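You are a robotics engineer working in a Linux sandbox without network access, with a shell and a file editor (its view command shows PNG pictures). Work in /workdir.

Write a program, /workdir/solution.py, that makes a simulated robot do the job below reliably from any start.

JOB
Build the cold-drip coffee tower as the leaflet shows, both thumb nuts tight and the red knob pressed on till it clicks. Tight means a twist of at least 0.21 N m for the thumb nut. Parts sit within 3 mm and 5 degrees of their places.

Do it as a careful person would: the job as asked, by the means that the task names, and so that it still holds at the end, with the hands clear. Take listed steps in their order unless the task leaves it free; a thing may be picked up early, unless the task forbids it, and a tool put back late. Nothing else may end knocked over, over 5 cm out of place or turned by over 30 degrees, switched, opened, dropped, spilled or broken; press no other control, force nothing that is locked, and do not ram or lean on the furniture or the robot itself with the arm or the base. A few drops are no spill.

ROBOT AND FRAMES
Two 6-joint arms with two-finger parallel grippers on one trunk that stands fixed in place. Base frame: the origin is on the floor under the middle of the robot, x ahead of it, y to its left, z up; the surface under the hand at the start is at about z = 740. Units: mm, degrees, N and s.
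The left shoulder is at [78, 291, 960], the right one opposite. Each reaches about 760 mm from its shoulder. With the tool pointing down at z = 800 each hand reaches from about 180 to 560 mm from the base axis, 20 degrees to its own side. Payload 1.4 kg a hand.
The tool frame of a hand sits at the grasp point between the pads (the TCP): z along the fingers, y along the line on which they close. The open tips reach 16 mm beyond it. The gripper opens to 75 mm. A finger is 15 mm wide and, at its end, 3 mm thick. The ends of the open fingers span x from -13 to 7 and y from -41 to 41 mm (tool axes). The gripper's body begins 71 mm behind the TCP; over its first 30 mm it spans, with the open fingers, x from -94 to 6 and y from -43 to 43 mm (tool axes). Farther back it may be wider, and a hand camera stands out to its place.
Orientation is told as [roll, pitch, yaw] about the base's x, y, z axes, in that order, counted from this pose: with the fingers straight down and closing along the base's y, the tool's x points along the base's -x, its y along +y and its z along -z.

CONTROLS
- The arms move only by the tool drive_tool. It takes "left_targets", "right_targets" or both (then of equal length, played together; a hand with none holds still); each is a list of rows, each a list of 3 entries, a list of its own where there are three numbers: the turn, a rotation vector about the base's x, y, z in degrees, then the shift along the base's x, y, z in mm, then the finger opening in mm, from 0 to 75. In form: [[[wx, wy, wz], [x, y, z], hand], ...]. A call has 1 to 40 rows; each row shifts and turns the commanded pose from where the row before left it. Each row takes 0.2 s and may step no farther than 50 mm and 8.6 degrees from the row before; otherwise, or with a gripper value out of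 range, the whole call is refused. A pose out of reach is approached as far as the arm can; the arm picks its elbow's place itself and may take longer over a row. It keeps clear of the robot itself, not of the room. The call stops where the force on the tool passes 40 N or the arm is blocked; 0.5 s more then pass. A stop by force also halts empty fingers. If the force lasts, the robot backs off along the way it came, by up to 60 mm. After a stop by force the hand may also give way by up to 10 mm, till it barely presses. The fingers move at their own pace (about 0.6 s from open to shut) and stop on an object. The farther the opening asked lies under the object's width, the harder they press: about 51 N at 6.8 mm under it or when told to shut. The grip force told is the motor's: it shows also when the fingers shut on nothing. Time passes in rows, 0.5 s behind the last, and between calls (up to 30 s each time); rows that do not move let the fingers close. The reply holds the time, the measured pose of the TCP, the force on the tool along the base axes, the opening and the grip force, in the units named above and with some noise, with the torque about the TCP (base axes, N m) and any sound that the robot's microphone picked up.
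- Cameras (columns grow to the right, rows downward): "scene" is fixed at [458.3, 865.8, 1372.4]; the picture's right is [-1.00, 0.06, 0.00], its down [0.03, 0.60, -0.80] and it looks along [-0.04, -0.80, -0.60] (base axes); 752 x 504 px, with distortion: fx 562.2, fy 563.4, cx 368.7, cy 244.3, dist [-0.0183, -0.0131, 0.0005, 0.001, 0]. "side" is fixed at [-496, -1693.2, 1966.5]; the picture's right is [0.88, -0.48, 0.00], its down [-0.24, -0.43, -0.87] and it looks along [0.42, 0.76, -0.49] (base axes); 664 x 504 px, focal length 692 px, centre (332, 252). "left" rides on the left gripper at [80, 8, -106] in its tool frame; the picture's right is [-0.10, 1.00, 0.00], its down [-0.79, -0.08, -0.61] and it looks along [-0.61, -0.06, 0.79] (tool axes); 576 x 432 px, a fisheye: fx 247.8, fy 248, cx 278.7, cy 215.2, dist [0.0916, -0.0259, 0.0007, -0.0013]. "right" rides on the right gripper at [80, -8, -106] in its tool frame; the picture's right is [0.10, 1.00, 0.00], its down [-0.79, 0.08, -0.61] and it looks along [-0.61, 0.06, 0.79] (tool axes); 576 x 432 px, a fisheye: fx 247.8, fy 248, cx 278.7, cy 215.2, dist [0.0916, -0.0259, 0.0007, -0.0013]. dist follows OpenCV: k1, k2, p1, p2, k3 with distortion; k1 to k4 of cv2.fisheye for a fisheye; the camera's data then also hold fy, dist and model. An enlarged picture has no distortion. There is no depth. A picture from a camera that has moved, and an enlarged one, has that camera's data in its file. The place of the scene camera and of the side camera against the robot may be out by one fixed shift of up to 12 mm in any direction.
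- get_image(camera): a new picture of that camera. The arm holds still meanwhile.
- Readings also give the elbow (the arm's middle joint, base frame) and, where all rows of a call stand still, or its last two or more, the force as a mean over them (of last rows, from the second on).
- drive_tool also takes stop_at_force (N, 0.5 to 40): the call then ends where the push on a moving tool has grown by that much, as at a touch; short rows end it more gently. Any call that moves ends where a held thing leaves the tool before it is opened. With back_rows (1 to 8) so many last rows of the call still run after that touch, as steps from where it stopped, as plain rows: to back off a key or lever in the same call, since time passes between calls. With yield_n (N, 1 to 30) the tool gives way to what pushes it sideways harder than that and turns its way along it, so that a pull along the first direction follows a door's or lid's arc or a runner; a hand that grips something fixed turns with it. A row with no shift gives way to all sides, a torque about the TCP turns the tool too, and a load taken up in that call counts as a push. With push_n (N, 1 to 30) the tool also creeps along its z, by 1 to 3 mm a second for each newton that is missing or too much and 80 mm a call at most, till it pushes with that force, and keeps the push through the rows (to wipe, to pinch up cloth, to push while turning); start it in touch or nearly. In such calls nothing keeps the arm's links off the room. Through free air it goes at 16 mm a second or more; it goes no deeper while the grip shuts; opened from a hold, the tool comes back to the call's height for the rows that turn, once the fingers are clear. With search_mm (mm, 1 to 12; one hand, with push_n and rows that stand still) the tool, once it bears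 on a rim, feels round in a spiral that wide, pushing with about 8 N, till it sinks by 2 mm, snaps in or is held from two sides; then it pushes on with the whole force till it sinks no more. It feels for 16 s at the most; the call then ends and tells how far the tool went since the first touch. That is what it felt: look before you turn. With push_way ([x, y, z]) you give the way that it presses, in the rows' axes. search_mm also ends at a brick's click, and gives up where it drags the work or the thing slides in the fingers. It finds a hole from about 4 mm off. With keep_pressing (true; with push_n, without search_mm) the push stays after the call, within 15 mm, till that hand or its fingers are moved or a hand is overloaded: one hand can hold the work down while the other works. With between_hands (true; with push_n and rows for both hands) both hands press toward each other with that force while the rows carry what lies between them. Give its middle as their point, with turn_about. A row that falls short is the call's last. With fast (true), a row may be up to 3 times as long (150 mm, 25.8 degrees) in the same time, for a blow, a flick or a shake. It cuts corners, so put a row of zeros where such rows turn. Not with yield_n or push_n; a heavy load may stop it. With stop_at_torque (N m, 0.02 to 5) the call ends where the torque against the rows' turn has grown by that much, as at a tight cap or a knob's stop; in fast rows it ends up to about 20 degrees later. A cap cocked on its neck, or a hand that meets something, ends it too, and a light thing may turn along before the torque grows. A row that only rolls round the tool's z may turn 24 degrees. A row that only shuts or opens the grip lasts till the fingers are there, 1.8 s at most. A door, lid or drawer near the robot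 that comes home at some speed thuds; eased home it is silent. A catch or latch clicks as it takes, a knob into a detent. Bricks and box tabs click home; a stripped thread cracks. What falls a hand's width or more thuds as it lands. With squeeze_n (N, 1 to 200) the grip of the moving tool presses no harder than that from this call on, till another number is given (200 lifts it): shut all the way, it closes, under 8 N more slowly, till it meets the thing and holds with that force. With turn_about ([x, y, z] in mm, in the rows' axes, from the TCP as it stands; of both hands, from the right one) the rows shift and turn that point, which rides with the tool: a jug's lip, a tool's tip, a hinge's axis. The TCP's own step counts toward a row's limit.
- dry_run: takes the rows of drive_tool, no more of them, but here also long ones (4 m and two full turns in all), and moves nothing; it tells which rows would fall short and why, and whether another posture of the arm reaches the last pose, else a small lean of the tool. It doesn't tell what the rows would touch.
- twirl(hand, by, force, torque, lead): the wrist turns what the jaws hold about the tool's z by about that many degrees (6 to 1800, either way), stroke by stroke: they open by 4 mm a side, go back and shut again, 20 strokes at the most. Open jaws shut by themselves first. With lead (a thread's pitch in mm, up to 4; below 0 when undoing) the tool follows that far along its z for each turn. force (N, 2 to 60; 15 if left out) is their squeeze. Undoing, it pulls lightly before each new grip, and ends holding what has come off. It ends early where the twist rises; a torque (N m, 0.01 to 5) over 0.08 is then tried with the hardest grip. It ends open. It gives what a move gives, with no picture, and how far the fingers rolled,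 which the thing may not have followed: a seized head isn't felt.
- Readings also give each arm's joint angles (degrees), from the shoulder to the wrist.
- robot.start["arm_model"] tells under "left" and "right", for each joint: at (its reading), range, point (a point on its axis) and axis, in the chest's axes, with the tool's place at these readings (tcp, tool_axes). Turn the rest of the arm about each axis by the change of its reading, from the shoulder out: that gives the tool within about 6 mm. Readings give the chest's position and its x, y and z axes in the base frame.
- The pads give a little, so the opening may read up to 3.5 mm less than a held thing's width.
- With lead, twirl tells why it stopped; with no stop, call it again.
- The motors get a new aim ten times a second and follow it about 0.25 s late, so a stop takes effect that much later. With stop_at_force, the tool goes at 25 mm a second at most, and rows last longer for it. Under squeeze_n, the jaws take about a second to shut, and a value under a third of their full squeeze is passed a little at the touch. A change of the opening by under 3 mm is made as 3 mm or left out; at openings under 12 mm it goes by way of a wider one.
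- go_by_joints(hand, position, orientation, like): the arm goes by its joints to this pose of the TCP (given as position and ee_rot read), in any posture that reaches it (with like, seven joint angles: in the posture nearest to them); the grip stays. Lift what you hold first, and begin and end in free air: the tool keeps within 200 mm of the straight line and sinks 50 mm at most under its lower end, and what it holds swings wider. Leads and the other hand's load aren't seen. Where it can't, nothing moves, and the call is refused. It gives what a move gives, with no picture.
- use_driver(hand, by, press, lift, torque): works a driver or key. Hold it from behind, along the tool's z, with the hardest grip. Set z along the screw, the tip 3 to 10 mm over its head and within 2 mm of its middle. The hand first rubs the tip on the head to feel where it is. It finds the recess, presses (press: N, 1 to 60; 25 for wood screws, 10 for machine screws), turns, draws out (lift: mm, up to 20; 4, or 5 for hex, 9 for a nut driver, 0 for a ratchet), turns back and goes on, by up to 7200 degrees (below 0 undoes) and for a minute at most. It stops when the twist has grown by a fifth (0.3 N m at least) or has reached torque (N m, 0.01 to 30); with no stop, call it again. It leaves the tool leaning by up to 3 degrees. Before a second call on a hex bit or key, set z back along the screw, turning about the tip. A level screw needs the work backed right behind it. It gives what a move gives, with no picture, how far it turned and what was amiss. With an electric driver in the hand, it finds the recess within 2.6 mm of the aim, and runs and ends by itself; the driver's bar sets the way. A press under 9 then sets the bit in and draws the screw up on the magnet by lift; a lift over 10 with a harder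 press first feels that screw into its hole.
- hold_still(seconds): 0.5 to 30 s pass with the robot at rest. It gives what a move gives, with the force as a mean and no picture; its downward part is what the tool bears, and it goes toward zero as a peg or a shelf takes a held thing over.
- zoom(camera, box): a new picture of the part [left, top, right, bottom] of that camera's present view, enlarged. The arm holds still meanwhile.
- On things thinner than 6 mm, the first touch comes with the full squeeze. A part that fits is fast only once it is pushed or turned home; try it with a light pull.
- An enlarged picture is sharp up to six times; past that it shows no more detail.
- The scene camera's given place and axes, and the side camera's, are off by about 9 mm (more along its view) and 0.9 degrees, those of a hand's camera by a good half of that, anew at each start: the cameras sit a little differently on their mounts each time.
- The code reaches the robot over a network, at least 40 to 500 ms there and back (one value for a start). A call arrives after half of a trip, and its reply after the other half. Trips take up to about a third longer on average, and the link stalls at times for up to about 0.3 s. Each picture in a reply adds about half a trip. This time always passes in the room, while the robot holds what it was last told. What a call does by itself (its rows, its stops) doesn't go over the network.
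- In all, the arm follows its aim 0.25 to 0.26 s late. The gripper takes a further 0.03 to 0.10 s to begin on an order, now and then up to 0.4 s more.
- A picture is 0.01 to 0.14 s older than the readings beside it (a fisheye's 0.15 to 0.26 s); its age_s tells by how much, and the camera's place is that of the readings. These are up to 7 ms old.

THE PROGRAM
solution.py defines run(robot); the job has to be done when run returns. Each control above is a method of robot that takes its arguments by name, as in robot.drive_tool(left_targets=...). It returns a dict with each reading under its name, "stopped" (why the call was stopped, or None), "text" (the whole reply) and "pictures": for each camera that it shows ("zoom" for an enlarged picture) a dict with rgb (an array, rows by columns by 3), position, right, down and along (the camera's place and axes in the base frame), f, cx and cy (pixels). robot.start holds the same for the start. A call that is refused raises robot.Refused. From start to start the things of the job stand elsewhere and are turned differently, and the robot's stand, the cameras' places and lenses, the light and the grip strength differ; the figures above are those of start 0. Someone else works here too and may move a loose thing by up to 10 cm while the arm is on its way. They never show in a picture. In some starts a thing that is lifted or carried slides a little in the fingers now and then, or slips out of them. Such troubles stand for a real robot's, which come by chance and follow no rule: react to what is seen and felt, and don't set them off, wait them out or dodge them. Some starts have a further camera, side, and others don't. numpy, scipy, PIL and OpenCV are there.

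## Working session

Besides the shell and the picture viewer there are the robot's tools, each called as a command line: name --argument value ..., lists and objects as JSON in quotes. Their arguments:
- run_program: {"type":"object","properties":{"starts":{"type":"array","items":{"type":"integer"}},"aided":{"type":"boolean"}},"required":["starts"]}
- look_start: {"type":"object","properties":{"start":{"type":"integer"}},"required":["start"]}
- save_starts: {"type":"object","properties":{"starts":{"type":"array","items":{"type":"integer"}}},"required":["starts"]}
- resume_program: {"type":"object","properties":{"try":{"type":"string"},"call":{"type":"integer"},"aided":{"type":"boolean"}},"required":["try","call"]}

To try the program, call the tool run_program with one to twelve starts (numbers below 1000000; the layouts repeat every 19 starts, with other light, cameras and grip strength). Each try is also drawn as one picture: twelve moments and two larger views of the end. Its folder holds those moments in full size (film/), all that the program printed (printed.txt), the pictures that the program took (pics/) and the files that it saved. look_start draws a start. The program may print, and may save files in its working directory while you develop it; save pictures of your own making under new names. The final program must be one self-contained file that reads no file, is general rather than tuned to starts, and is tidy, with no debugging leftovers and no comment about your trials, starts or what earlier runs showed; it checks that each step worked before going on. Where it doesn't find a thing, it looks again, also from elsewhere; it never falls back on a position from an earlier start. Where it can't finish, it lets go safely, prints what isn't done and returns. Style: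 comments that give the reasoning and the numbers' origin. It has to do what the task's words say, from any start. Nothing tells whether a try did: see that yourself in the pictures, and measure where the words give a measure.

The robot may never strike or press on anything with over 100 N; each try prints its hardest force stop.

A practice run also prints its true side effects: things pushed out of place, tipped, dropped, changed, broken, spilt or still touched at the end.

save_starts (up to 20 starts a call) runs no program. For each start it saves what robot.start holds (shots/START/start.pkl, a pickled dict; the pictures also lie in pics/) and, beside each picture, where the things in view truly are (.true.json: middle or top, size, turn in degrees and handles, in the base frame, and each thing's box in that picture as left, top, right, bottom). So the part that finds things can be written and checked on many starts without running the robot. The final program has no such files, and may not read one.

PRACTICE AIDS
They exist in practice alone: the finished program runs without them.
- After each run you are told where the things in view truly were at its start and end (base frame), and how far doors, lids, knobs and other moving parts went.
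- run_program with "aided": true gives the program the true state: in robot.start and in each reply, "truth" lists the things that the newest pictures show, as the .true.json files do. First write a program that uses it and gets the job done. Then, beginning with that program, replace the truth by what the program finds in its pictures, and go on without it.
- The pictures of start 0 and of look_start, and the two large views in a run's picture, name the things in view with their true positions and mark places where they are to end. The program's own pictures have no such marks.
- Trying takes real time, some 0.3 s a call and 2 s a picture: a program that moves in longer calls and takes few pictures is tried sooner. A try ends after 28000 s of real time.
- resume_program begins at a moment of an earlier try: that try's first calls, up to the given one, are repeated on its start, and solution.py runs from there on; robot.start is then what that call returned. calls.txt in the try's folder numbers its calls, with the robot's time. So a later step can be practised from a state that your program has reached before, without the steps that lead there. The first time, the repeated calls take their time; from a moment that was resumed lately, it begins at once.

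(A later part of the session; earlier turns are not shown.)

View /workdir/pics/m.png

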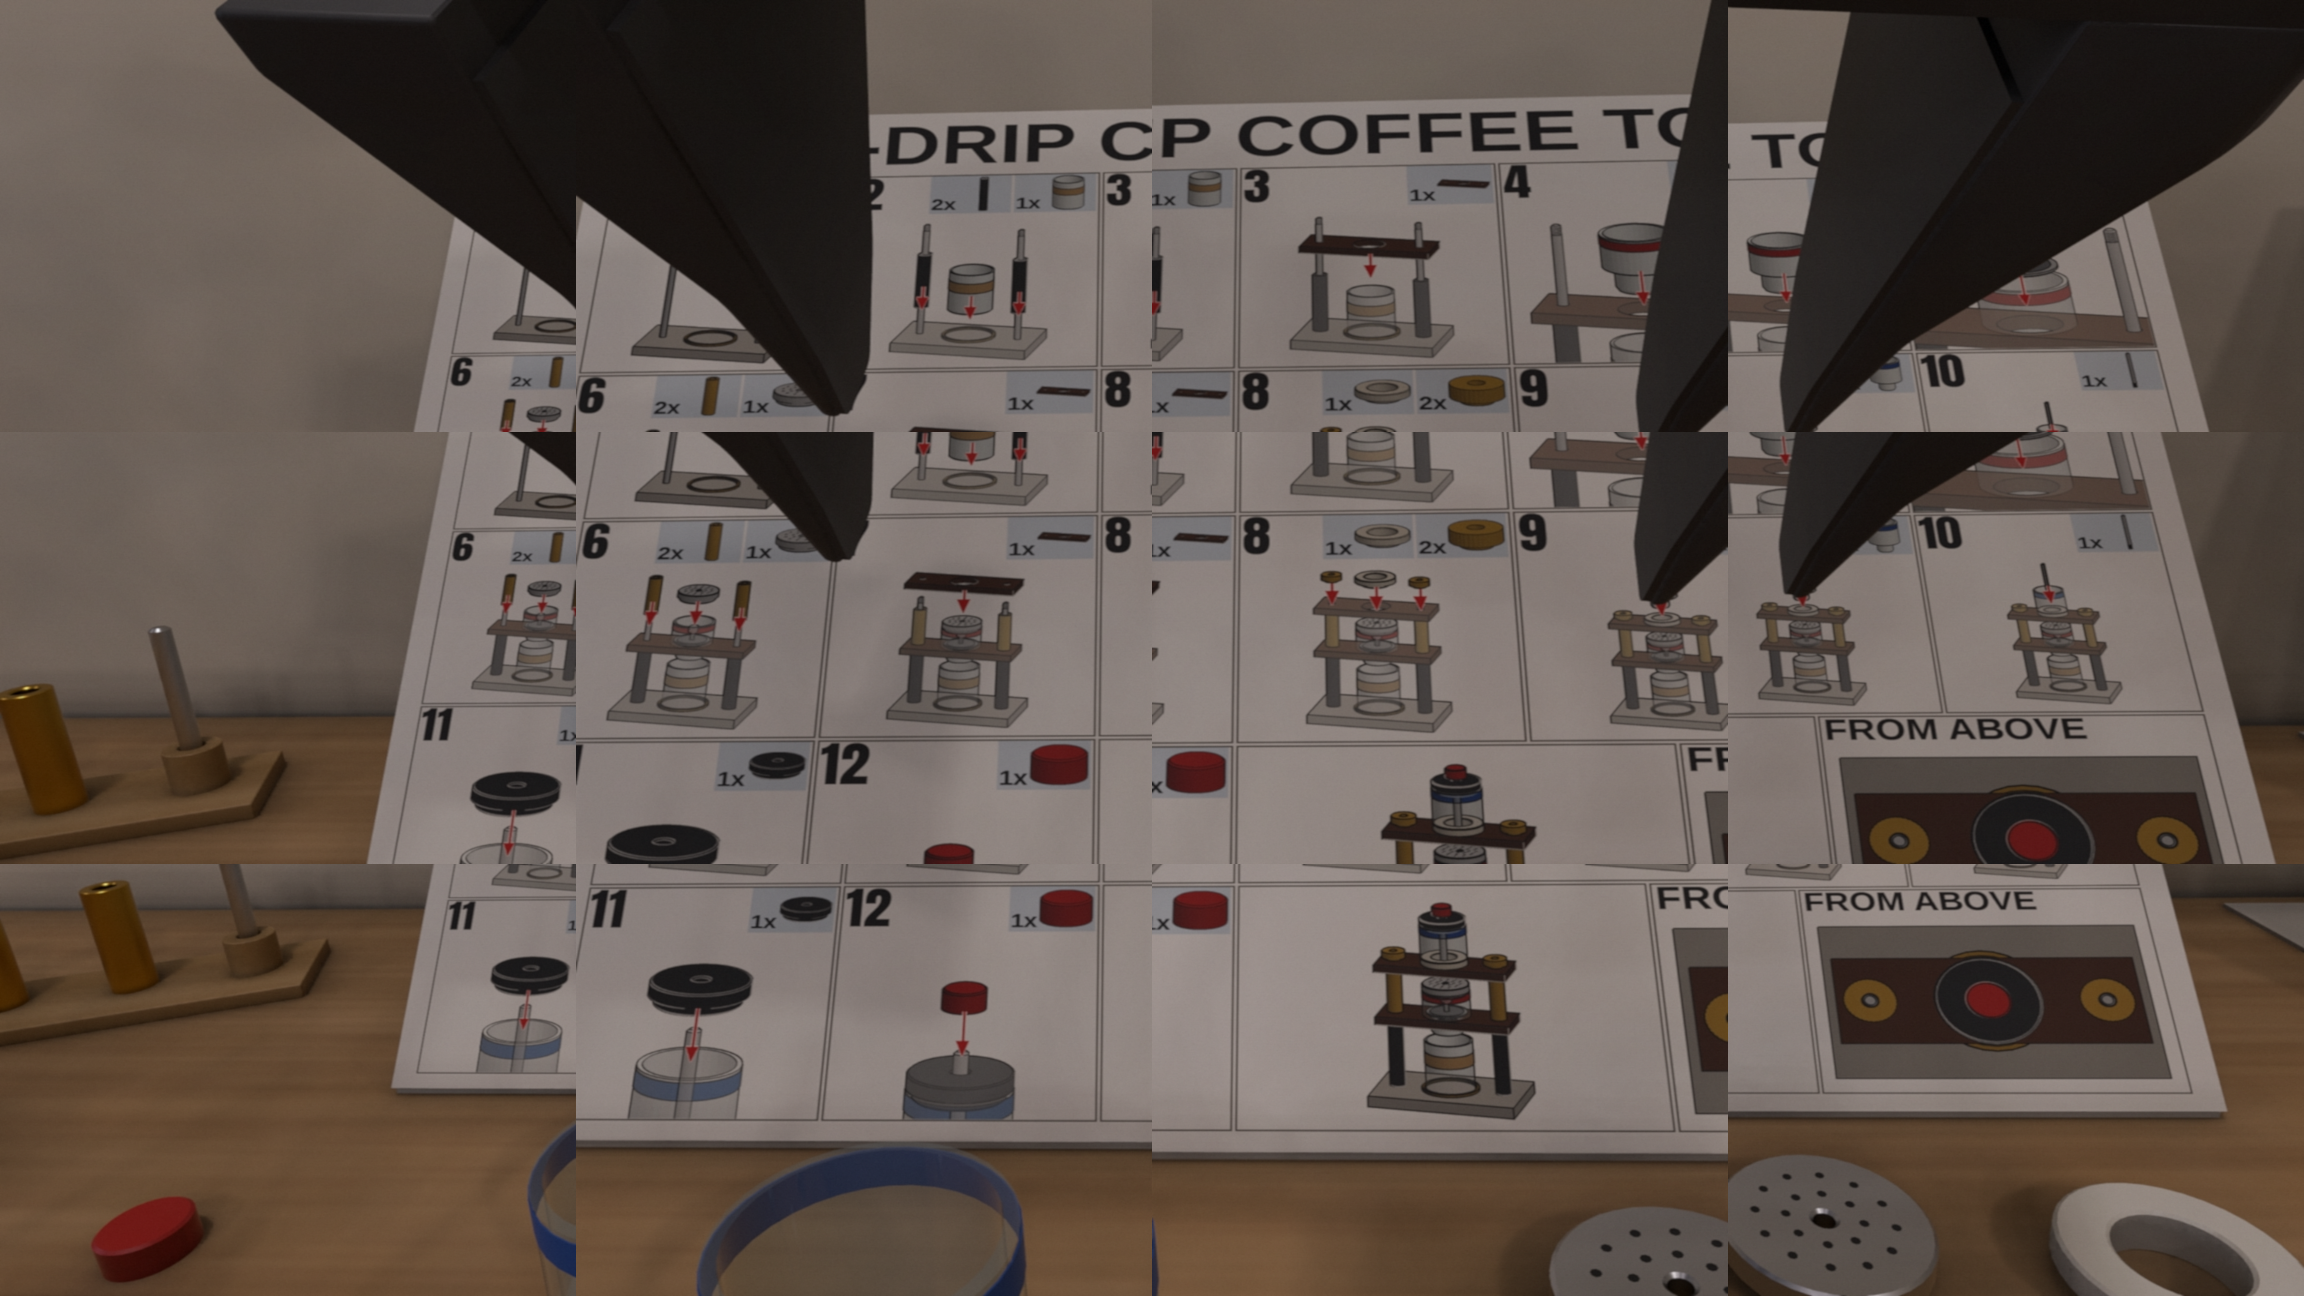

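```bash
cd /workdir; python3 -c "
import json,glob,pickle,numpy as np
for s in range(19):
    st=pickle.load(open(f'shots/{s}/start.pkl','rb'))
    T={}
    for f in glob.glob(f'shots/{s}/pics/*.true.json'):
        for t in json.load(open(f))['things']:
            T[(t['name'],tuple(t['centre']))]=t
    print(s,list(st['pictures']),np.round(st['pictures']['scene']['position']),st['pictures']['scene']['rgb'].shape,st['left_position'],st['right_position'],st['chest position'])
    print('   ','; '.join(f\"{k[0].split()[-1] if 'spacer' not in k[0] else k[0].split()[0]} {k[1][0]:.0f},{k[1][1]:.0f},{k[1][2]:.0f}\"+(f\"@{t['yaw']:.0f}\" if k[0] in('dripper base','walnut shelf','valve rod') else '') for k,t in sorted(T.items())))
"
python3 -c "
import cv2,numpy as np
ims=[cv2.resize(cv2.imread(f'/workdir/shots/{s}/pics/000_scene.png'),(500,335)) for s in range(19)]
ims.append(ims[0]*0)
cv2.imwrite('/workdir/pics/m.png',np.vstack([np.hstack(ims[i*4:i*4+4]) for i in range(5)]))
"
```

```text
0 ['scene', 'right', 'left', 'side'] [ 458.  866. 1372.] (504, 752, 3) [290.2, 166.2, 991.1] [312.5, -119.0, 968.2] [-0.1, 0.1, 959.9]
    carafe 263,16,777; base 381,41,852@-92; cup 350,-361,773; long 570,311,800; long 589,265,800; filter 255,-249,754; lid 339,-104,748; collar 476,-358,748; short 609,219,785; short 628,173,785; disc 488,-273,748; nut 660,437,747; rod 648,127,799@-67; shelf 212,304,746@80; shelf 433,332,746@-93; reservoir 442,-139,779
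1 ['scene', 'right', 'left', 'side'] [ 583.  601. 1566.] (504, 752, 3) [280.9, 427.3, 1018.8] [343.2, -196.5, 972.8] [-0.1, 0.0, 960.1]
    carafe 522,-110,777; base 388,-67,852@94; cup 535,-292,773; long 674,153,800; long 688,201,800; filter 490,-208,754; lid 390,-225,748; collar 391,-324,748; short 646,57,785; short 660,105,785; disc 271,-357,748; nut 288,-19,747; rod 632,9,799@-106; shelf 359,214,746@-94; shelf 485,146,746@-89; reservoir 501,-464,779
2 ['scene', 'right', 'left', 'side'] [ 384. -700. 1552.] (504, 752, 3) [260.7, 464.4, 970.7] [311.3, -120.5, 973.4] [-0.1, -0.1, 960.0]
    carafe 560,-16,777; base 395,35,852@-51; cup 466,-162,773; long 494,329,800; long 497,378,800; filter 370,-267,754; lid 278,-140,748; collar 452,-247,748; short 488,229,785; short 491,279,785; disc 269,-316,748; nut 566,160,747; rod 485,179,799@-94; shelf 240,265,746@65; shelf 402,236,746@-91; reservoir 424,-401,779
3 ['scene', 'right', 'left', 'side'] [ 623.  493. 1704.] (504, 752, 3) [256.2, 461.9, 1016.2] [312.8, -117.4, 972.9] [-0.1, 0.1, 959.9]
    carafe 661,-37,777; base 457,-13,852@-141; cup 286,-162,773; long 539,344,800; long 543,294,800; filter 410,-328,754; lid 336,-427,748; collar 497,-477,748; short 548,244,785; short 553,194,785; disc 446,-227,748; nut 283,19,747; rod 557,144,799@-85; shelf 329,180,746@-78; shelf 429,205,746@-89; reservoir 505,-371,779
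4 ['scene', 'right', 'left', 'side'] [ -83.  650. 1966.] (504, 752, 3) [274.2, 442.4, 993.3] [302.3, -143.0, 972.9] [0.0, 0.2, 960.0]
    carafe 525,-50,777; base 358,4,852@1; cup 527,-322,773; long 562,197,800; long 566,247,800; filter 506,-208,754; lid 316,-105,748; collar 379,-455,748; short 553,98,785; short 557,148,785; disc 273,-304,748; nut 243,326,747; rod 548,48,799@-95; shelf 378,160,746@-92; shelf 467,232,746@-86; reservoir 430,-342,779
5 ['scene', 'right', 'left', 'side'] [ 216. -737. 1358.] (504, 752, 3) [307.0, 251.1, 1027.0] [271.5, -27.6, 973.2] [0.1, -0.1, 960.0]
    carafe 513,155,777; base 289,97,852@11; cup 452,39,773; long 496,396,800; long 496,446,800; filter 502,-146,754; lid 238,235,748; collar 241,-203,748; short 497,296,785; short 497,346,785; disc 376,-167,748; nut 586,175,747; rod 497,246,799@-90; shelf 221,375,746@-98; shelf 365,295,746@77; reservoir 497,-336,779
6 ['scene', 'right', 'left', 'side'] [ 517.  566. 1653.] (504, 752, 3) [279.8, 432.3, 972.2] [348.3, -190.4, 972.9] [-0.1, 0.0, 959.9]
    carafe 487,-140,777; base 361,-28,852@6; cup 492,-239,773; long 582,280,800; long 591,231,800; filter 473,136,754; lid 274,-198,748; collar 371,-329,748; short 601,182,785; short 611,133,785; disc 406,-217,748; nut 521,435,747; rod 620,84,799@-79; shelf 293,190,746@116; shelf 481,293,746@89; reservoir 403,-421,779
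7 ['scene', 'right', 'left', 'side'] [ 667. -692. 1430.] (504, 752, 3) [346.1, 193.4, 972.5] [315.3, -114.3, 972.8] [0.0, -0.1, 960.0]
    carafe 458,-199,777; base 558,95,852@-1; cup 517,-96,773; long 519,350,800; long 523,399,800; filter 514,1,754; lid 360,-210,748; collar 414,-325,748; short 509,250,785; short 514,300,785; disc 354,73,748; nut 303,330,747; rod 504,200,799@-96; shelf 414,398,746@-98; shelf 706,289,746@-103; reservoir 558,-192,779
8 ['scene', 'right', 'left', 'side'] [ 613.  540. 1657.] (504, 752, 3) [270.4, 441.6, 970.9] [300.3, -150.0, 999.0] [-0.0, 0.0, 960.0]
    carafe 480,-401,777; base 307,-106,852@-3; cup 345,-239,773; long 553,189,800; long 566,141,800; filter 466,-8,754; lid 337,42,748; collar 351,-334,748; short 578,92,785; short 591,44,785; disc 456,-308,748; nut 192,188,747; rod 604,-4,799@-75; shelf 277,180,746@-81; shelf 383,245,746@105; reservoir 460,-169,779
9 ['scene', 'right', 'left', 'side'] [ 569.  481. 1673.] (504, 752, 3) [286.1, 417.2, 964.4] [340.1, -200.3, 968.2] [0.0, -0.1, 960.1]
    carafe 572,-33,777; base 447,-75,852@-91; cup 507,-256,773; long 528,277,800; long 531,227,800; filter 347,-414,754; lid 365,-221,748; collar 413,-506,748; short 534,177,785; short 537,127,785; disc 447,-370,748; nut 667,-57,747; rod 540,77,799@-87; shelf 269,-86,746@-98; shelf 437,162,746@-92; reservoir 541,-444,779
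10 ['scene', 'right', 'left', 'side'] [ 543.  734. 1554.] (504, 752, 3) [200.2, 517.4, 972.3] [300.0, -389.6, 968.5] [0.0, 0.1, 960.0]
    carafe 549,39,777; base 370,101,852@-78; cup 530,177,773; long 540,399,800; long 540,449,800; filter 367,-320,754; lid 365,-213,748; collar 475,-82,748; short 540,349,785; short 541,299,785; disc 324,-67,748; nut 467,516,747; rod 541,249,799@-90; shelf 335,333,746@-115; shelf 450,339,746@-84; reservoir 508,-237,779
11 ['scene', 'right', 'left', 'side'] [ 660. -606. 1546.] (504, 752, 3) [250.8, 469.0, 970.8] [306.5, -133.0, 973.0] [0.0, 0.0, 959.9]
    carafe 644,31,777; base 446,27,852@154; cup 549,-247,773; long 595,324,800; long 605,275,800; filter 268,-16,754; lid 437,-232,748; collar 327,-305,748; short 615,226,785; short 625,177,785; disc 516,-139,748; nut 249,345,747; rod 635,128,799@-78; shelf 274,198,746@-103; shelf 475,241,746@108; reservoir 514,-332,779
12 ['scene', 'right', 'left', 'side'] [ 624.  776. 1406.] (504, 752, 3) [252.8, 466.0, 971.7] [308.0, -129.5, 973.0] [-0.1, -0.0, 960.0]
    carafe 507,-116,777; base 580,-5,852@-175; cup 388,-146,773; long 542,353,800; long 547,303,800; filter 331,-441,754; lid 401,19,748; collar 422,-246,748; short 552,253,785; short 558,204,785; disc 312,-48,748; nut 310,327,747; rod 563,154,799@-84; shelf 344,163,746@83; shelf 447,229,746@-90; reservoir 314,-259,779
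13 ['scene', 'right', 'left', 'side'] [ 623. 1123. 1619.] (504, 752, 3) [235.8, 492.2, 971.2] [279.4, -428.4, 971.1] [-0.3, -0.0, 959.9]
    carafe 291,48,777; base 527,103,852@21; cup 511,-83,773; long 495,426,800; long 501,377,800; filter 395,-39,754; lid 329,139,748; collar 443,-247,748; short 508,327,785; short 514,277,785; disc 370,-126,748; nut 377,397,747; rod 520,228,799@-83; shelf 297,287,746@-100; shelf 695,197,746@-84; reservoir 333,-377,779
14 ['scene', 'right', 'left', 'side'] [ 568. -587. 1621.] (504, 752, 3) [348.2, 247.7, 972.6] [271.6, -31.7, 973.0] [-0.1, -0.1, 959.8]
    carafe 390,-118,777; base 290,71,852@-172; cup 451,51,773; long 555,299,800; long 570,347,800; filter 530,69,754; lid 253,-64,748; collar 399,-206,748; short 526,203,785; short 541,251,785; disc 217,-229,748; nut 437,361,747; rod 511,156,799@-107; shelf 286,290,746@95; shelf 391,236,746@-85; reservoir 459,-376,779
15 ['scene', 'right', 'left', 'side'] [ 484. -589. 1576.] (504, 752, 3) [310.6, 245.4, 967.2] [272.2, -22.4, 968.4] [0.2, -0.0, 959.9]
    carafe 211,-25,777; base 365,100,852@-98; cup 306,-63,773; long 492,375,800; long 492,425,800; filter 496,133,754; lid 285,-310,748; collar 418,-257,748; short 492,275,785; short 492,325,785; disc 367,-160,748; nut 232,57,747; rod 492,225,799@-90; shelf 327,282,746@148; shelf 647,215,746@-69; reservoir 441,-72,779
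16 ['scene', 'right', 'left', 'side'] [ 647. -737. 1342.] (504, 752, 3) [301.5, 142.9, 999.4] [308.4, -128.4, 968.3] [0.0, 0.0, 959.9]
    carafe 393,-346,777; base 431,72,852@-96; cup 499,-260,773; long 517,417,800; long 537,372,800; filter 431,-60,754; lid 275,-46,748; collar 405,-161,748; short 558,326,785; short 578,280,785; disc 507,-142,748; nut 323,298,747; rod 599,235,799@-66; shelf 272,126,746@103; shelf 597,123,746@17; reservoir 485,-383,779
17 ['scene', 'right', 'left', 'side'] [-252.  546. 1938.] (504, 752, 3) [274.4, 436.4, 966.4] [241.9, -482.7, 992.2] [0.1, -0.2, 960.0]
    carafe 535,-364,777; base 437,-130,852@-90; cup 543,-183,773; long 544,189,800; long 559,141,800; filter 629,-76,754; lid 332,-377,748; collar 435,-531,748; short 574,94,785; short 590,46,785; disc 453,-419,748; nut 288,-98,747; rod 605,-1,799@-72; shelf 295,130,746@112; shelf 424,92,746@-93; reservoir 336,-253,779
18 ['scene', 'right', 'left', 'side'] [ 340. -806. 1502.] (504, 752, 3) [294.9, 156.7, 1013.3] [260.5, -86.3, 1016.5] [-0.1, -0.0, 959.9]
    carafe 411,-367,777; base 398,-16,852@-22; cup 576,-47,773; long 478,284,800; long 480,334,800; filter 352,-177,754; lid 246,-128,748; collar 242,-264,748; short 474,184,785; short 476,234,785; disc 342,-269,748; nut 402,199,747; rod 472,134,799@-92; shelf 292,181,746@-123; shelf 561,101,746@87; reservoir 355,-499,779
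```

View /workdir/pics/m.png

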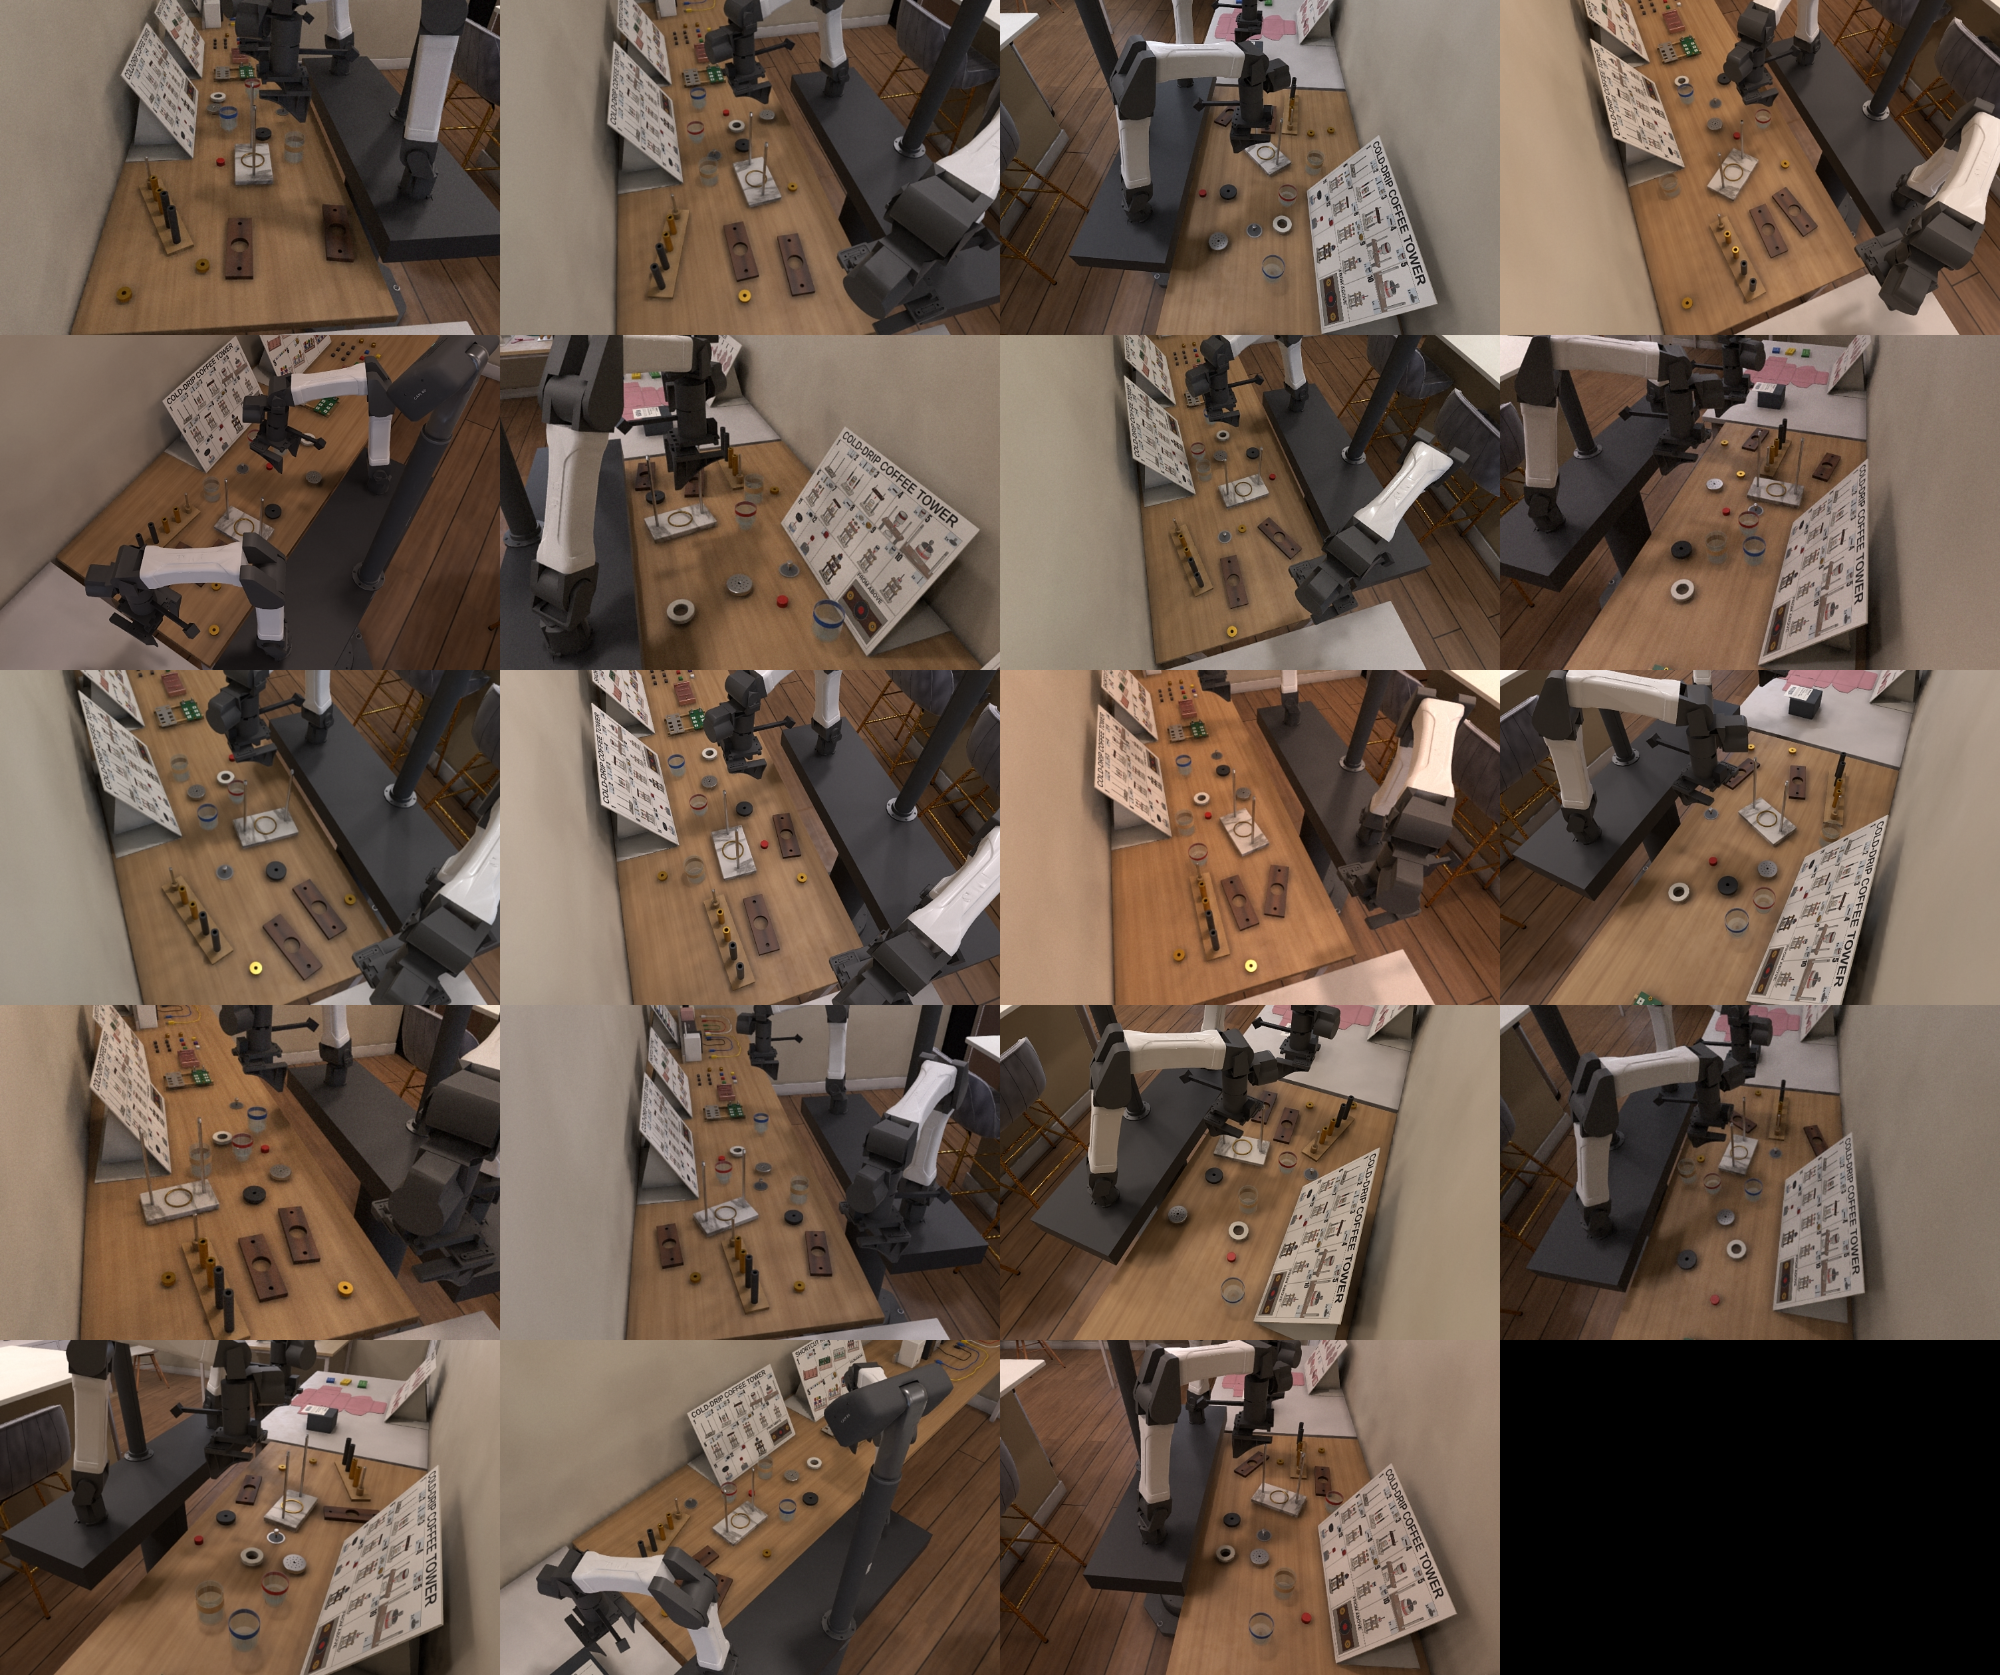

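```bash
mkdir -p /workdir/dev; cd /workdir
cat > solution.py <<'EOF'
import numpy as np, os, sys, time
def run(robot):
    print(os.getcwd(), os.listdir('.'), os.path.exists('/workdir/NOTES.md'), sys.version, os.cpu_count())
    def p(r,tag): print(tag, r['t'], r['right_position'], r['right_ee_rot'], r['right_contact_force'], r['right_joint angles'], r['right_grip_width'], r['stopped'])
    Z=[[0,0,0],[0,0,0],75]
    t=time.time()
    for i in range(3): p(robot.drive_tool(right_targets=[Z]),'zero')
    for i in range(6): p(robot.drive_tool(right_targets=[[[0,0,0],[1,0,0],75]]),'x+1')
    for i in range(6): p(robot.drive_tool(right_targets=[[[0,0,0],[-1,0,0],75]]),'x-1')
    for i in range(6): p(robot.drive_tool(right_targets=[[[0,0,0],[0,0,1],75]]),'z+1')
    for i in range(6): p(robot.drive_tool(right_targets=[[[0,0,0],[0,0,-1],75]]),'z-1')
    for i in range(3): p(robot.drive_tool(right_targets=[[[0,0,0],[0,-20,0],75]]*2),'y-40')
    for i in range(3): p(robot.drive_tool(right_targets=[[[0,0,0],[20,0,-20],75]]*2),'x+40 z-40')
    for i in range(2): p(robot.drive_tool(right_targets=[Z]*3),'zero')
    for i in range(3): p(robot.drive_tool(right_targets=[[[0,0,0],[-20,20,20],75]]*2),'back')
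    print('real',time.time()-t); t=time.time()
    p(robot.hold_still(seconds=20),'hold')
    print('real',time.time()-t); t=time.time()
    robot.get_image(camera='right')
    print('real',time.time()-t); t=time.time()
    robot.zoom(camera='right',box=[200,100,296,196])
    print('real',time.time()-t); t=time.time()
    r=robot.dry_run(right_targets=[[[0,0,0],[100,0,0],75]]*3); print(r)
    print('real',time.time()-t); t=time.time()
EOF
```

```text
(no output)
```

run_program --starts '[0]'

```text
start 0: the program ran to its end; ended at 55 s after 42 calls; force stops 0; side effects: none; picture: runs/004_start0/film.png
truly, at the start (base frame, mm): dripper base middle [381.0, 41.0, 852.0], turned -92.0 degrees; long spacer middle [570.0, 311.0, 800.0], turned -67.0 degrees; short spacer middle [609.0, 219.0, 785.0], turned -67.0 degrees; walnut shelf middle [433.0, 332.0, 746.0], turned -93.0 degrees; long spacer middle [589.0, 265.0, 800.0], turned -67.0 degrees; short spacer middle [628.0, 173.0, 785.0], turned -67.0 degrees; walnut shelf middle [212.0, 304.0, 746.0], turned 80.0 degrees; coffee carafe middle [263.0, 16.0, 777.0], turned 3.0 degrees; filter cup middle [350.0, -361.0, 773.0], turned -100.0 degrees; mesh filter middle [255.0, -249.0, 754.0], turned -115.0 degrees; shower disc middle [488.0, -273.0, 748.0], turned -101.0 degrees; seat collar middle [476.0, -358.0, 748.0], turned -3.0 degrees; water reservoir middle [442.0, -139.0, 779.0], turned -32.0 degrees; valve rod middle [648.0, 127.0, 799.0], turned -67.0 degrees; reservoir lid middle [339.0, -104.0, 748.0], turned 123.0 degrees; thumb nut middle [660.0, 437.0, 747.0], turned 158.0 degrees
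truly, at the end (base frame, mm): dripper base middle [381.0, 41.0, 852.0], turned -92.0 degrees; long spacer middle [570.0, 311.0, 800.0], turned -67.0 degrees; short spacer middle [609.0, 219.0, 785.0], turned -67.0 degrees; walnut shelf middle [433.0, 332.0, 746.0], turned -93.0 degrees; long spacer middle [589.0, 265.0, 800.0], turned -67.0 degrees; short spacer middle [628.0, 173.0, 785.0], turned -67.0 degrees; walnut shelf middle [212.0, 304.0, 746.0], turned 80.0 degrees; coffee carafe middle [263.0, 16.0, 777.0], turned 3.0 degrees; filter cup middle [350.0, -361.0, 773.0], turned -100.0 degrees; mesh filter middle [255.0, -249.0, 754.0], turned -115.0 degrees; shower disc middle [488.0, -273.0, 748.0], turned -101.0 degrees; seat collar middle [476.0, -358.0, 748.0], turned -3.0 degrees; water reservoir middle [442.0, -139.0, 779.0], turned -32.0 degrees; valve rod middle [648.0, 127.0, 799.0], turned -67.0 degrees; reservoir lid middle [339.0, -104.0, 748.0], turned 123.0 degrees; thumb nut middle [660.0, 437.0, 747.0], turned 158.0 degrees
5, 0.1, 0.4] [1.8, 1.4, -0.1] [31.2, 16.4, 0.0, 87.7, 75.7, 89.6, 30.8] 75.1 None
z-1 19.9 [311.3, -119.7, 970.5] [0.4, 0.2, 0.4] [1.7, 1.9, 0.3] [31.2, 16.3, 0.0, 88.1, 75.6, 89.6, 30.8] 75.1 None
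z-1 20.7 [311.2, -119.7, 970.0] [0.4, 0.2, 0.5] [1.4, 1.5, 0.5] [31.3, 16.3, 0.0, 88.3, 75.5, 89.6, 30.8] 75.1 None
z-1 21.6 [311.7, -119.4, 968.9] [0.4, 0.2, 0.5] [1.6, 0.1, -0.6] [31.3, 16.3, 0.0, 88.5, 75.2, 89.6, 30.8] 75.1 None
z-1 22.4 [312.0, -120.1, 967.9] [0.4, 0.1, 0.4] [1.0, -0.3, 0.5] [31.1, 16.3, 0.0, 88.7, 74.9, 89.6, 30.8] 75.1 None
y-40 23.4 [311.5, -159.8, 967.2] [0.2, 0.3, -0.5] [2.1, 0.2, 0.2] [25.2, 12.2, 0.0, 94.0, 74.0, 89.7, 25.7] 75.1 None
y-40 24.4 [310.5, -200.3, 969.2] [0.2, 0.1, -0.6] [1.6, 1.2, 0.2] [18.5, 8.4, 0.0, 98.0, 73.6, 89.8, 19.2] 75.1 None
y-40 25.4 [311.8, -239.8, 969.2] [0.1, 0.2, -0.7] [1.5, 0.0, -0.1] [11.3, 6.6, 0.0, 100.1, 73.5, 89.9, 12.0] 75.1 None
x+40 z-40 26.5 [348.6, -241.3, 929.7] [0.0, 0.5, -0.1] [-1.9, -0.6, -0.8] [9.9, 15.6, 0.0, 98.3, 66.5, 89.9, 10.0] 75.1 None
x+40 z-40 27.6 [388.2, -240.1, 888.8] [0.1, 0.3, -0.1] [-1.3, -0.1, -0.7] [9.1, 25.9, 0.0, 93.6, 60.7, 89.9, 9.2] 75.1 None
x+40 z-40 28.7 [429.9, -240.6, 849.7] [0.1, 0.0, -0.1] [-1.6, -0.6, 0.4] [8.1, 37.1, 0.0, 85.3, 57.6, 89.9, 8.2] 75.1 None
zero 29.9 [430.9, -240.8, 849.3] [0.1, -0.1, 0.0] [-1.9, 0.0, 0.4] [8.1, 37.2, 0.0, 85.2, 57.5, 89.9, 8.1] 75.1 None
zero 31.1 [430.9, -240.8, 849.3] [0.1, -0.1, 0.0] [-1.1, 0.7, 0.5] [8.1, 37.2, 0.0, 85.2, 57.5, 89.9, 8.1] 75.1 None
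back 32.1 [394.3, -200.7, 887.6] [0.4, -0.7, 1.5] [0.9, 1.3, 0.1] [14.7, 28.1, 0.0, 90.4, 60.7, 89.7, 13.2] 75.1 None
back 33.1 [353.5, -159.3, 928.7] [0.8, -0.8, 1.6] [1.3, 1.0, -0.4] [22.6, 20.5, 0.0, 91.8, 66.7, 89.6, 21.0] 75.1 None
back 34.2 [313.0, -121.4, 968.8] [1.0, -0.6, 1.6] [0.1, -0.3, -0.4] [30.9, 15.6, 0.0, 89.3, 74.1, 89.4, 29.3] 75.1 None
real 20.658899545669556
hold 54.8 [310.8, -121.0, 971.1] [0.8, -0.3, 0.9] [0.3, -0.1, 0.4] [31.1, 15.5, 0.0, 88.9, 75.0, 89.5, 30.2] 75.1 None
real 9.639775276184082
real 1.2062034606933594
real 0.8498244285583496
{'stopped': None, 'text': 'right hand would fall short: row 2, 3 (row 2: joint 4 at its end (1 is at the shoulder); short by 89.0 mm and 0.0 degrees; no clear posture reaches the last pose from here)', 'right hand would fall short': 'row 2, 3 (row 2: joint 4 at its end (1 is at the shoulder); short by 89.0 mm and 0.0 degrees; no clear posture reaches the last pose from here)', 'pictures': {}}
real 0.21224164962768555
```

```bash
cd /workdir; cat runs/004*/printed.txt | cut -c1-900
```

```text
/workdir/runs/004_start0 ['.link', 'solution.py', 'printed.txt', 'pics'] True 3.13.15 (main, Aug  5 2026, 12:25:43) [GCC 15.3.0] 2
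zero 0.8 [312.5, -118.9, 968.3] [0.6, -0.2, 0.5] [-0.3, 0.4, -0.4] [31.3, 16.2, 0.0, 88.7, 74.7, 89.6, 30.8] 75.1 None
zero 1.6 [312.5, -118.9, 968.3] [0.6, -0.2, 0.5] [-0.4, -0.7, -0.2] [31.3, 16.2, 0.0, 88.7, 74.7, 89.6, 30.8] 75.1 None
zero 2.5 [312.5, -118.9, 968.3] [0.6, -0.2, 0.5] [0.3, -0.7, 0.0] [31.3, 16.2, 0.0, 88.7, 74.7, 89.6, 30.8] 75.1 None
x+1 3.3 [313.8, -118.5, 969.3] [0.7, -0.4, 0.4] [-1.5, -2.0, -0.3] [31.2, 16.2, 0.0, 88.4, 74.7, 89.6, 30.8] 75.1 None
x+1 4.1 [315.3, -118.2, 969.7] [0.8, -0.5, 0.4] [-2.3, -0.4, -0.9] [31.1, 16.4, 0.0, 88.0, 74.8, 89.6, 30.8] 75.1 None
x+1 4.9 [315.3, -118.2, 969.0] [0.7, -0.4, 0.3] [-2.0, -1.2, -0.2] [31.1, 16.6, 0.0, 87.9, 74.8, 89.6, 30.8] 75.1 None
x+1 5.7 [316.5, -118.4, 969.2] [0.7, -0.4, 0.2] [-2.1, -1.0, -0.7] [31.0, 16.7, 0.0, 87.8, 74.8, 89.6, 30.8] 75.1 None
x+1 6.5 [317.1, -118.9, 968.5] [0.7, -0.3, 0.1] [-0.8, -1.5, -0.7] [30.8, 16.9, 0.0, 87.7, 74.8, 89.6, 30.7] 75.1 None
x+1 7.4 [318.9, -118.7, 969.7] [0.8, -0.5, 0.0] [-1.4, -0.4, -0.4] [30.7, 17.0, 0.0, 87.3, 74.9, 89.6, 30.7] 75.1 None
x-1 8.2 [318.7, -118.6, 969.6] [0.8, -0.5, 0.0] [-0.6, -0.9, -0.1] [30.7, 17.0, 0.0, 87.3, 74.9, 89.6, 30.7] 75.1 None
x-1 9.0 [317.4, -117.9, 969.1] [0.7, -0.4, 0.2] [0.9, 0.8, 0.6] [30.9, 17.0, 0.0, 87.4, 74.9, 89.6, 30.8] 75.1 None
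x-1 10.0 [315.8, -118.9, 967.8] [0.5, -0.1, 0.2] [0.3, -1.0, -0.7] [31.0, 16.9, 0.0, 87.9, 74.9, 89.6, 30.8] 75.1 None
x-1 10.9 [315.6, -118.7, 967.9] [0.5, -0.1, 0.3] [2.3, 0.6, 0.5] [31.0, 16.9, 0.0, 87.9, 74.9, 89.6, 30.8] 75.1 None
x-1 11.7 [314.4, -118.4, 967.9] [0.5, -0.1, 0.4] [1.9, 0.9, 0.4] [31.2, 16.7, 0.0, 88.1, 74.9, 89.6, 30.8] 75.1 None
x-1 12.5 [314.2, -118.3, 968.1] [0.5, -0.1, 0.4] [2.5, 0.7, 0.2] [31.2, 16.6, 0.0, 88.1, 74.9, 89.6, 30.8] 75.1 None
z+1 13.3 [314.1, -118.3, 968.2] [0.5, -0.1, 0.4] [1.5, 1.8, 0.6] [31.2, 16.6, 0.0, 88.1, 74.9, 89.6, 30.8] 75.1 None
z+1 14.1 [314.0, -118.2, 968.4] [0.5, -0.1, 0.4] [0.7, -0.5, -0.4] [31.2, 16.6, 0.0, 88.1, 74.9, 89.6, 30.8] 75.1 None
z+1 14.9 [313.8, -118.4, 969.4] [0.5, -0.1, 0.4] [1.4, 0.2, -0.1] [31.2, 16.6, 0.0, 87.9, 75.2, 89.6, 30.8] 75.1 None
z+1 15.8 [314.1, -118.4, 970.6] [0.6, -0.1, 0.4] [-0.1, -0.5, -1.1] [31.2, 16.6, 0.0, 87.6, 75.4, 89.6, 30.8] 75.1 None
z+1 16.6 [313.7, -118.3, 971.4] [0.5, -0.1, 0.5] [-0.9, 0.4, -0.4] [31.2, 16.6, 0.0, 87.4, 75.7, 89.6, 30.8] 75.1 None
z+1 17.4 [313.9, -118.4, 971.8] [0.5, -0.1, 0.4] [0.2, -0.6, -1.0] [31.2, 16.6, 0.0, 87.3, 75.7, 89.6, 30.8] 75.1 None
z-1 18.2 [313.8, -118.2, 971.8] [0.6, -0.1, 0.5] [1.6, 1.2, 0.0] [31.2, 16.6, 0.0, 87.3, 75.7, 89.6, 30.8] 75.1 None
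z-1 19.1 [312.9, -119.2, 971.3] [0.5, 0.1, 0.4] [1.8, 1.4, -0.1] [31.2, 16.4, 0.0, 87.7, 75.7, 89.6, 30.8] 75.1 None
z-1 19.9 [311.3, -119.7, 970.5] [0.4, 0.2, 0.4] [1.7, 1.9, 0.3] [31.2, 16.3, 0.0, 88.1, 75.6, 89.6, 30.8] 75.1 None
z-1 20.7 [311.2, -119.7, 970.0] [0.4, 0.2, 0.5] [1.4, 1.5, 0.5] [31.3, 16.3, 0.0, 88.3, 75.5, 89.6, 30.8] 75.1 None
z-1 21.6 [311.7, -119.4, 968.9] [0.4, 0.2, 0.5] [1.6, 0.1, -0.6] [31.3, 16.3, 0.0, 88.5, 75.2, 89.6, 30.8] 75.1 None
z-1 22.4 [312.0, -120.1, 967.9] [0.4, 0.1, 0.4] [1.0, -0.3, 0.5] [31.1, 16.3, 0.0, 88.7, 74.9, 89.6, 30.8] 75.1 None
y-40 23.4 [311.5, -159.8, 967.2] [0.2, 0.3, -0.5] [2.1, 0.2, 0.2] [25.2, 12.2, 0.0, 94.0, 74.0, 89.7, 25.7] 75.1 None
y-40 24.4 [310.5, -200.3, 969.2] [0.2, 0.1, -0.6] [1.6, 1.2, 0.2] [18.5, 8.4, 0.0, 98.0, 73.6, 89.8, 19.2] 75.1 None
y-40 25.4 [311.8, -239.8, 969.2] [0.1, 0.2, -0.7] [1.5, 0.0, -0.1] [11.3, 6.6, 0.0, 100.1, 73.5, 89.9, 12.0] 75.1 None
x+40 z-40 26.5 [348.6, -241.3, 929.7] [0.0, 0.5, -0.1] [-1.9, -0.6, -0.8] [9.9, 15.6, 0.0, 98.3, 66.5, 89.9, 10.0] 75.1 None
x+40 z-40 27.6 [388.2, -240.1, 888.8] [0.1, 0.3, -0.1] [-1.3, -0.1, -0.7] [9.1, 25.9, 0.0, 93.6, 60.7, 89.9, 9.2] 75.1 None
x+40 z-40 28.7 [429.9, -240.6, 849.7] [0.1, 0.0, -0.1] [-1.6, -0.6, 0.4] [8.1, 37.1, 0.0, 85.3, 57.6, 89.9, 8.2] 75.1 None
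zero 29.9 [430.9, -240.8, 849.3] [0.1, -0.1, 0.0] [-1.9, 0.0, 0.4] [8.1, 37.2, 0.0, 85.2, 57.5, 89.9, 8.1] 75.1 None
zero 31.1 [430.9, -240.8, 849.3] [0.1, -0.1, 0.0] [-1.1, 0.7, 0.5] [8.1, 37.2, 0.0, 85.2, 57.5, 89.9, 8.1] 75.1 None
back 32.1 [394.3, -200.7, 887.6] [0.4, -0.7, 1.5] [0.9, 1.3, 0.1] [14.7, 28.1, 0.0, 90.4, 60.7, 89.7, 13.2] 75.1 None
back 33.1 [353.5, -159.3, 928.7] [0.8, -0.8, 1.6] [1.3, 1.0, -0.4] [22.6, 20.5, 0.0, 91.8, 66.7, 89.6, 21.0] 75.1 None
back 34.2 [313.0, -121.4, 968.8] [1.0, -0.6, 1.6] [0.1, -0.3, -0.4] [30.9, 15.6, 0.0, 89.3, 74.1, 89.4, 29.3] 75.1 None
real 20.658899545669556
hold 54.8 [310.8, -121.0, 971.1] [0.8, -0.3, 0.9] [0.3, -0.1, 0.4] [31.1, 15.5, 0.0, 88.9, 75.0, 89.5, 30.2] 75.1 None
real 9.639775276184082
real 1.2062034606933594
real 0.8498244285583496
{'stopped': None, 'text': 'right hand would fall short: row 2, 3 (row 2: joint 4 at its end (1 is at the shoulder); short by 89.0 mm and 0.0 degrees; no clear posture reaches the last pose from here)', 'right hand would fall short': 'row 2, 3 (row 2: joint 4 at its end (1 is at the shoulder); short by 89.0 mm and 0.0 degrees; no clear posture reaches the last pose from here)', 'pictures': {}}
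real 0.21224164962768555
```

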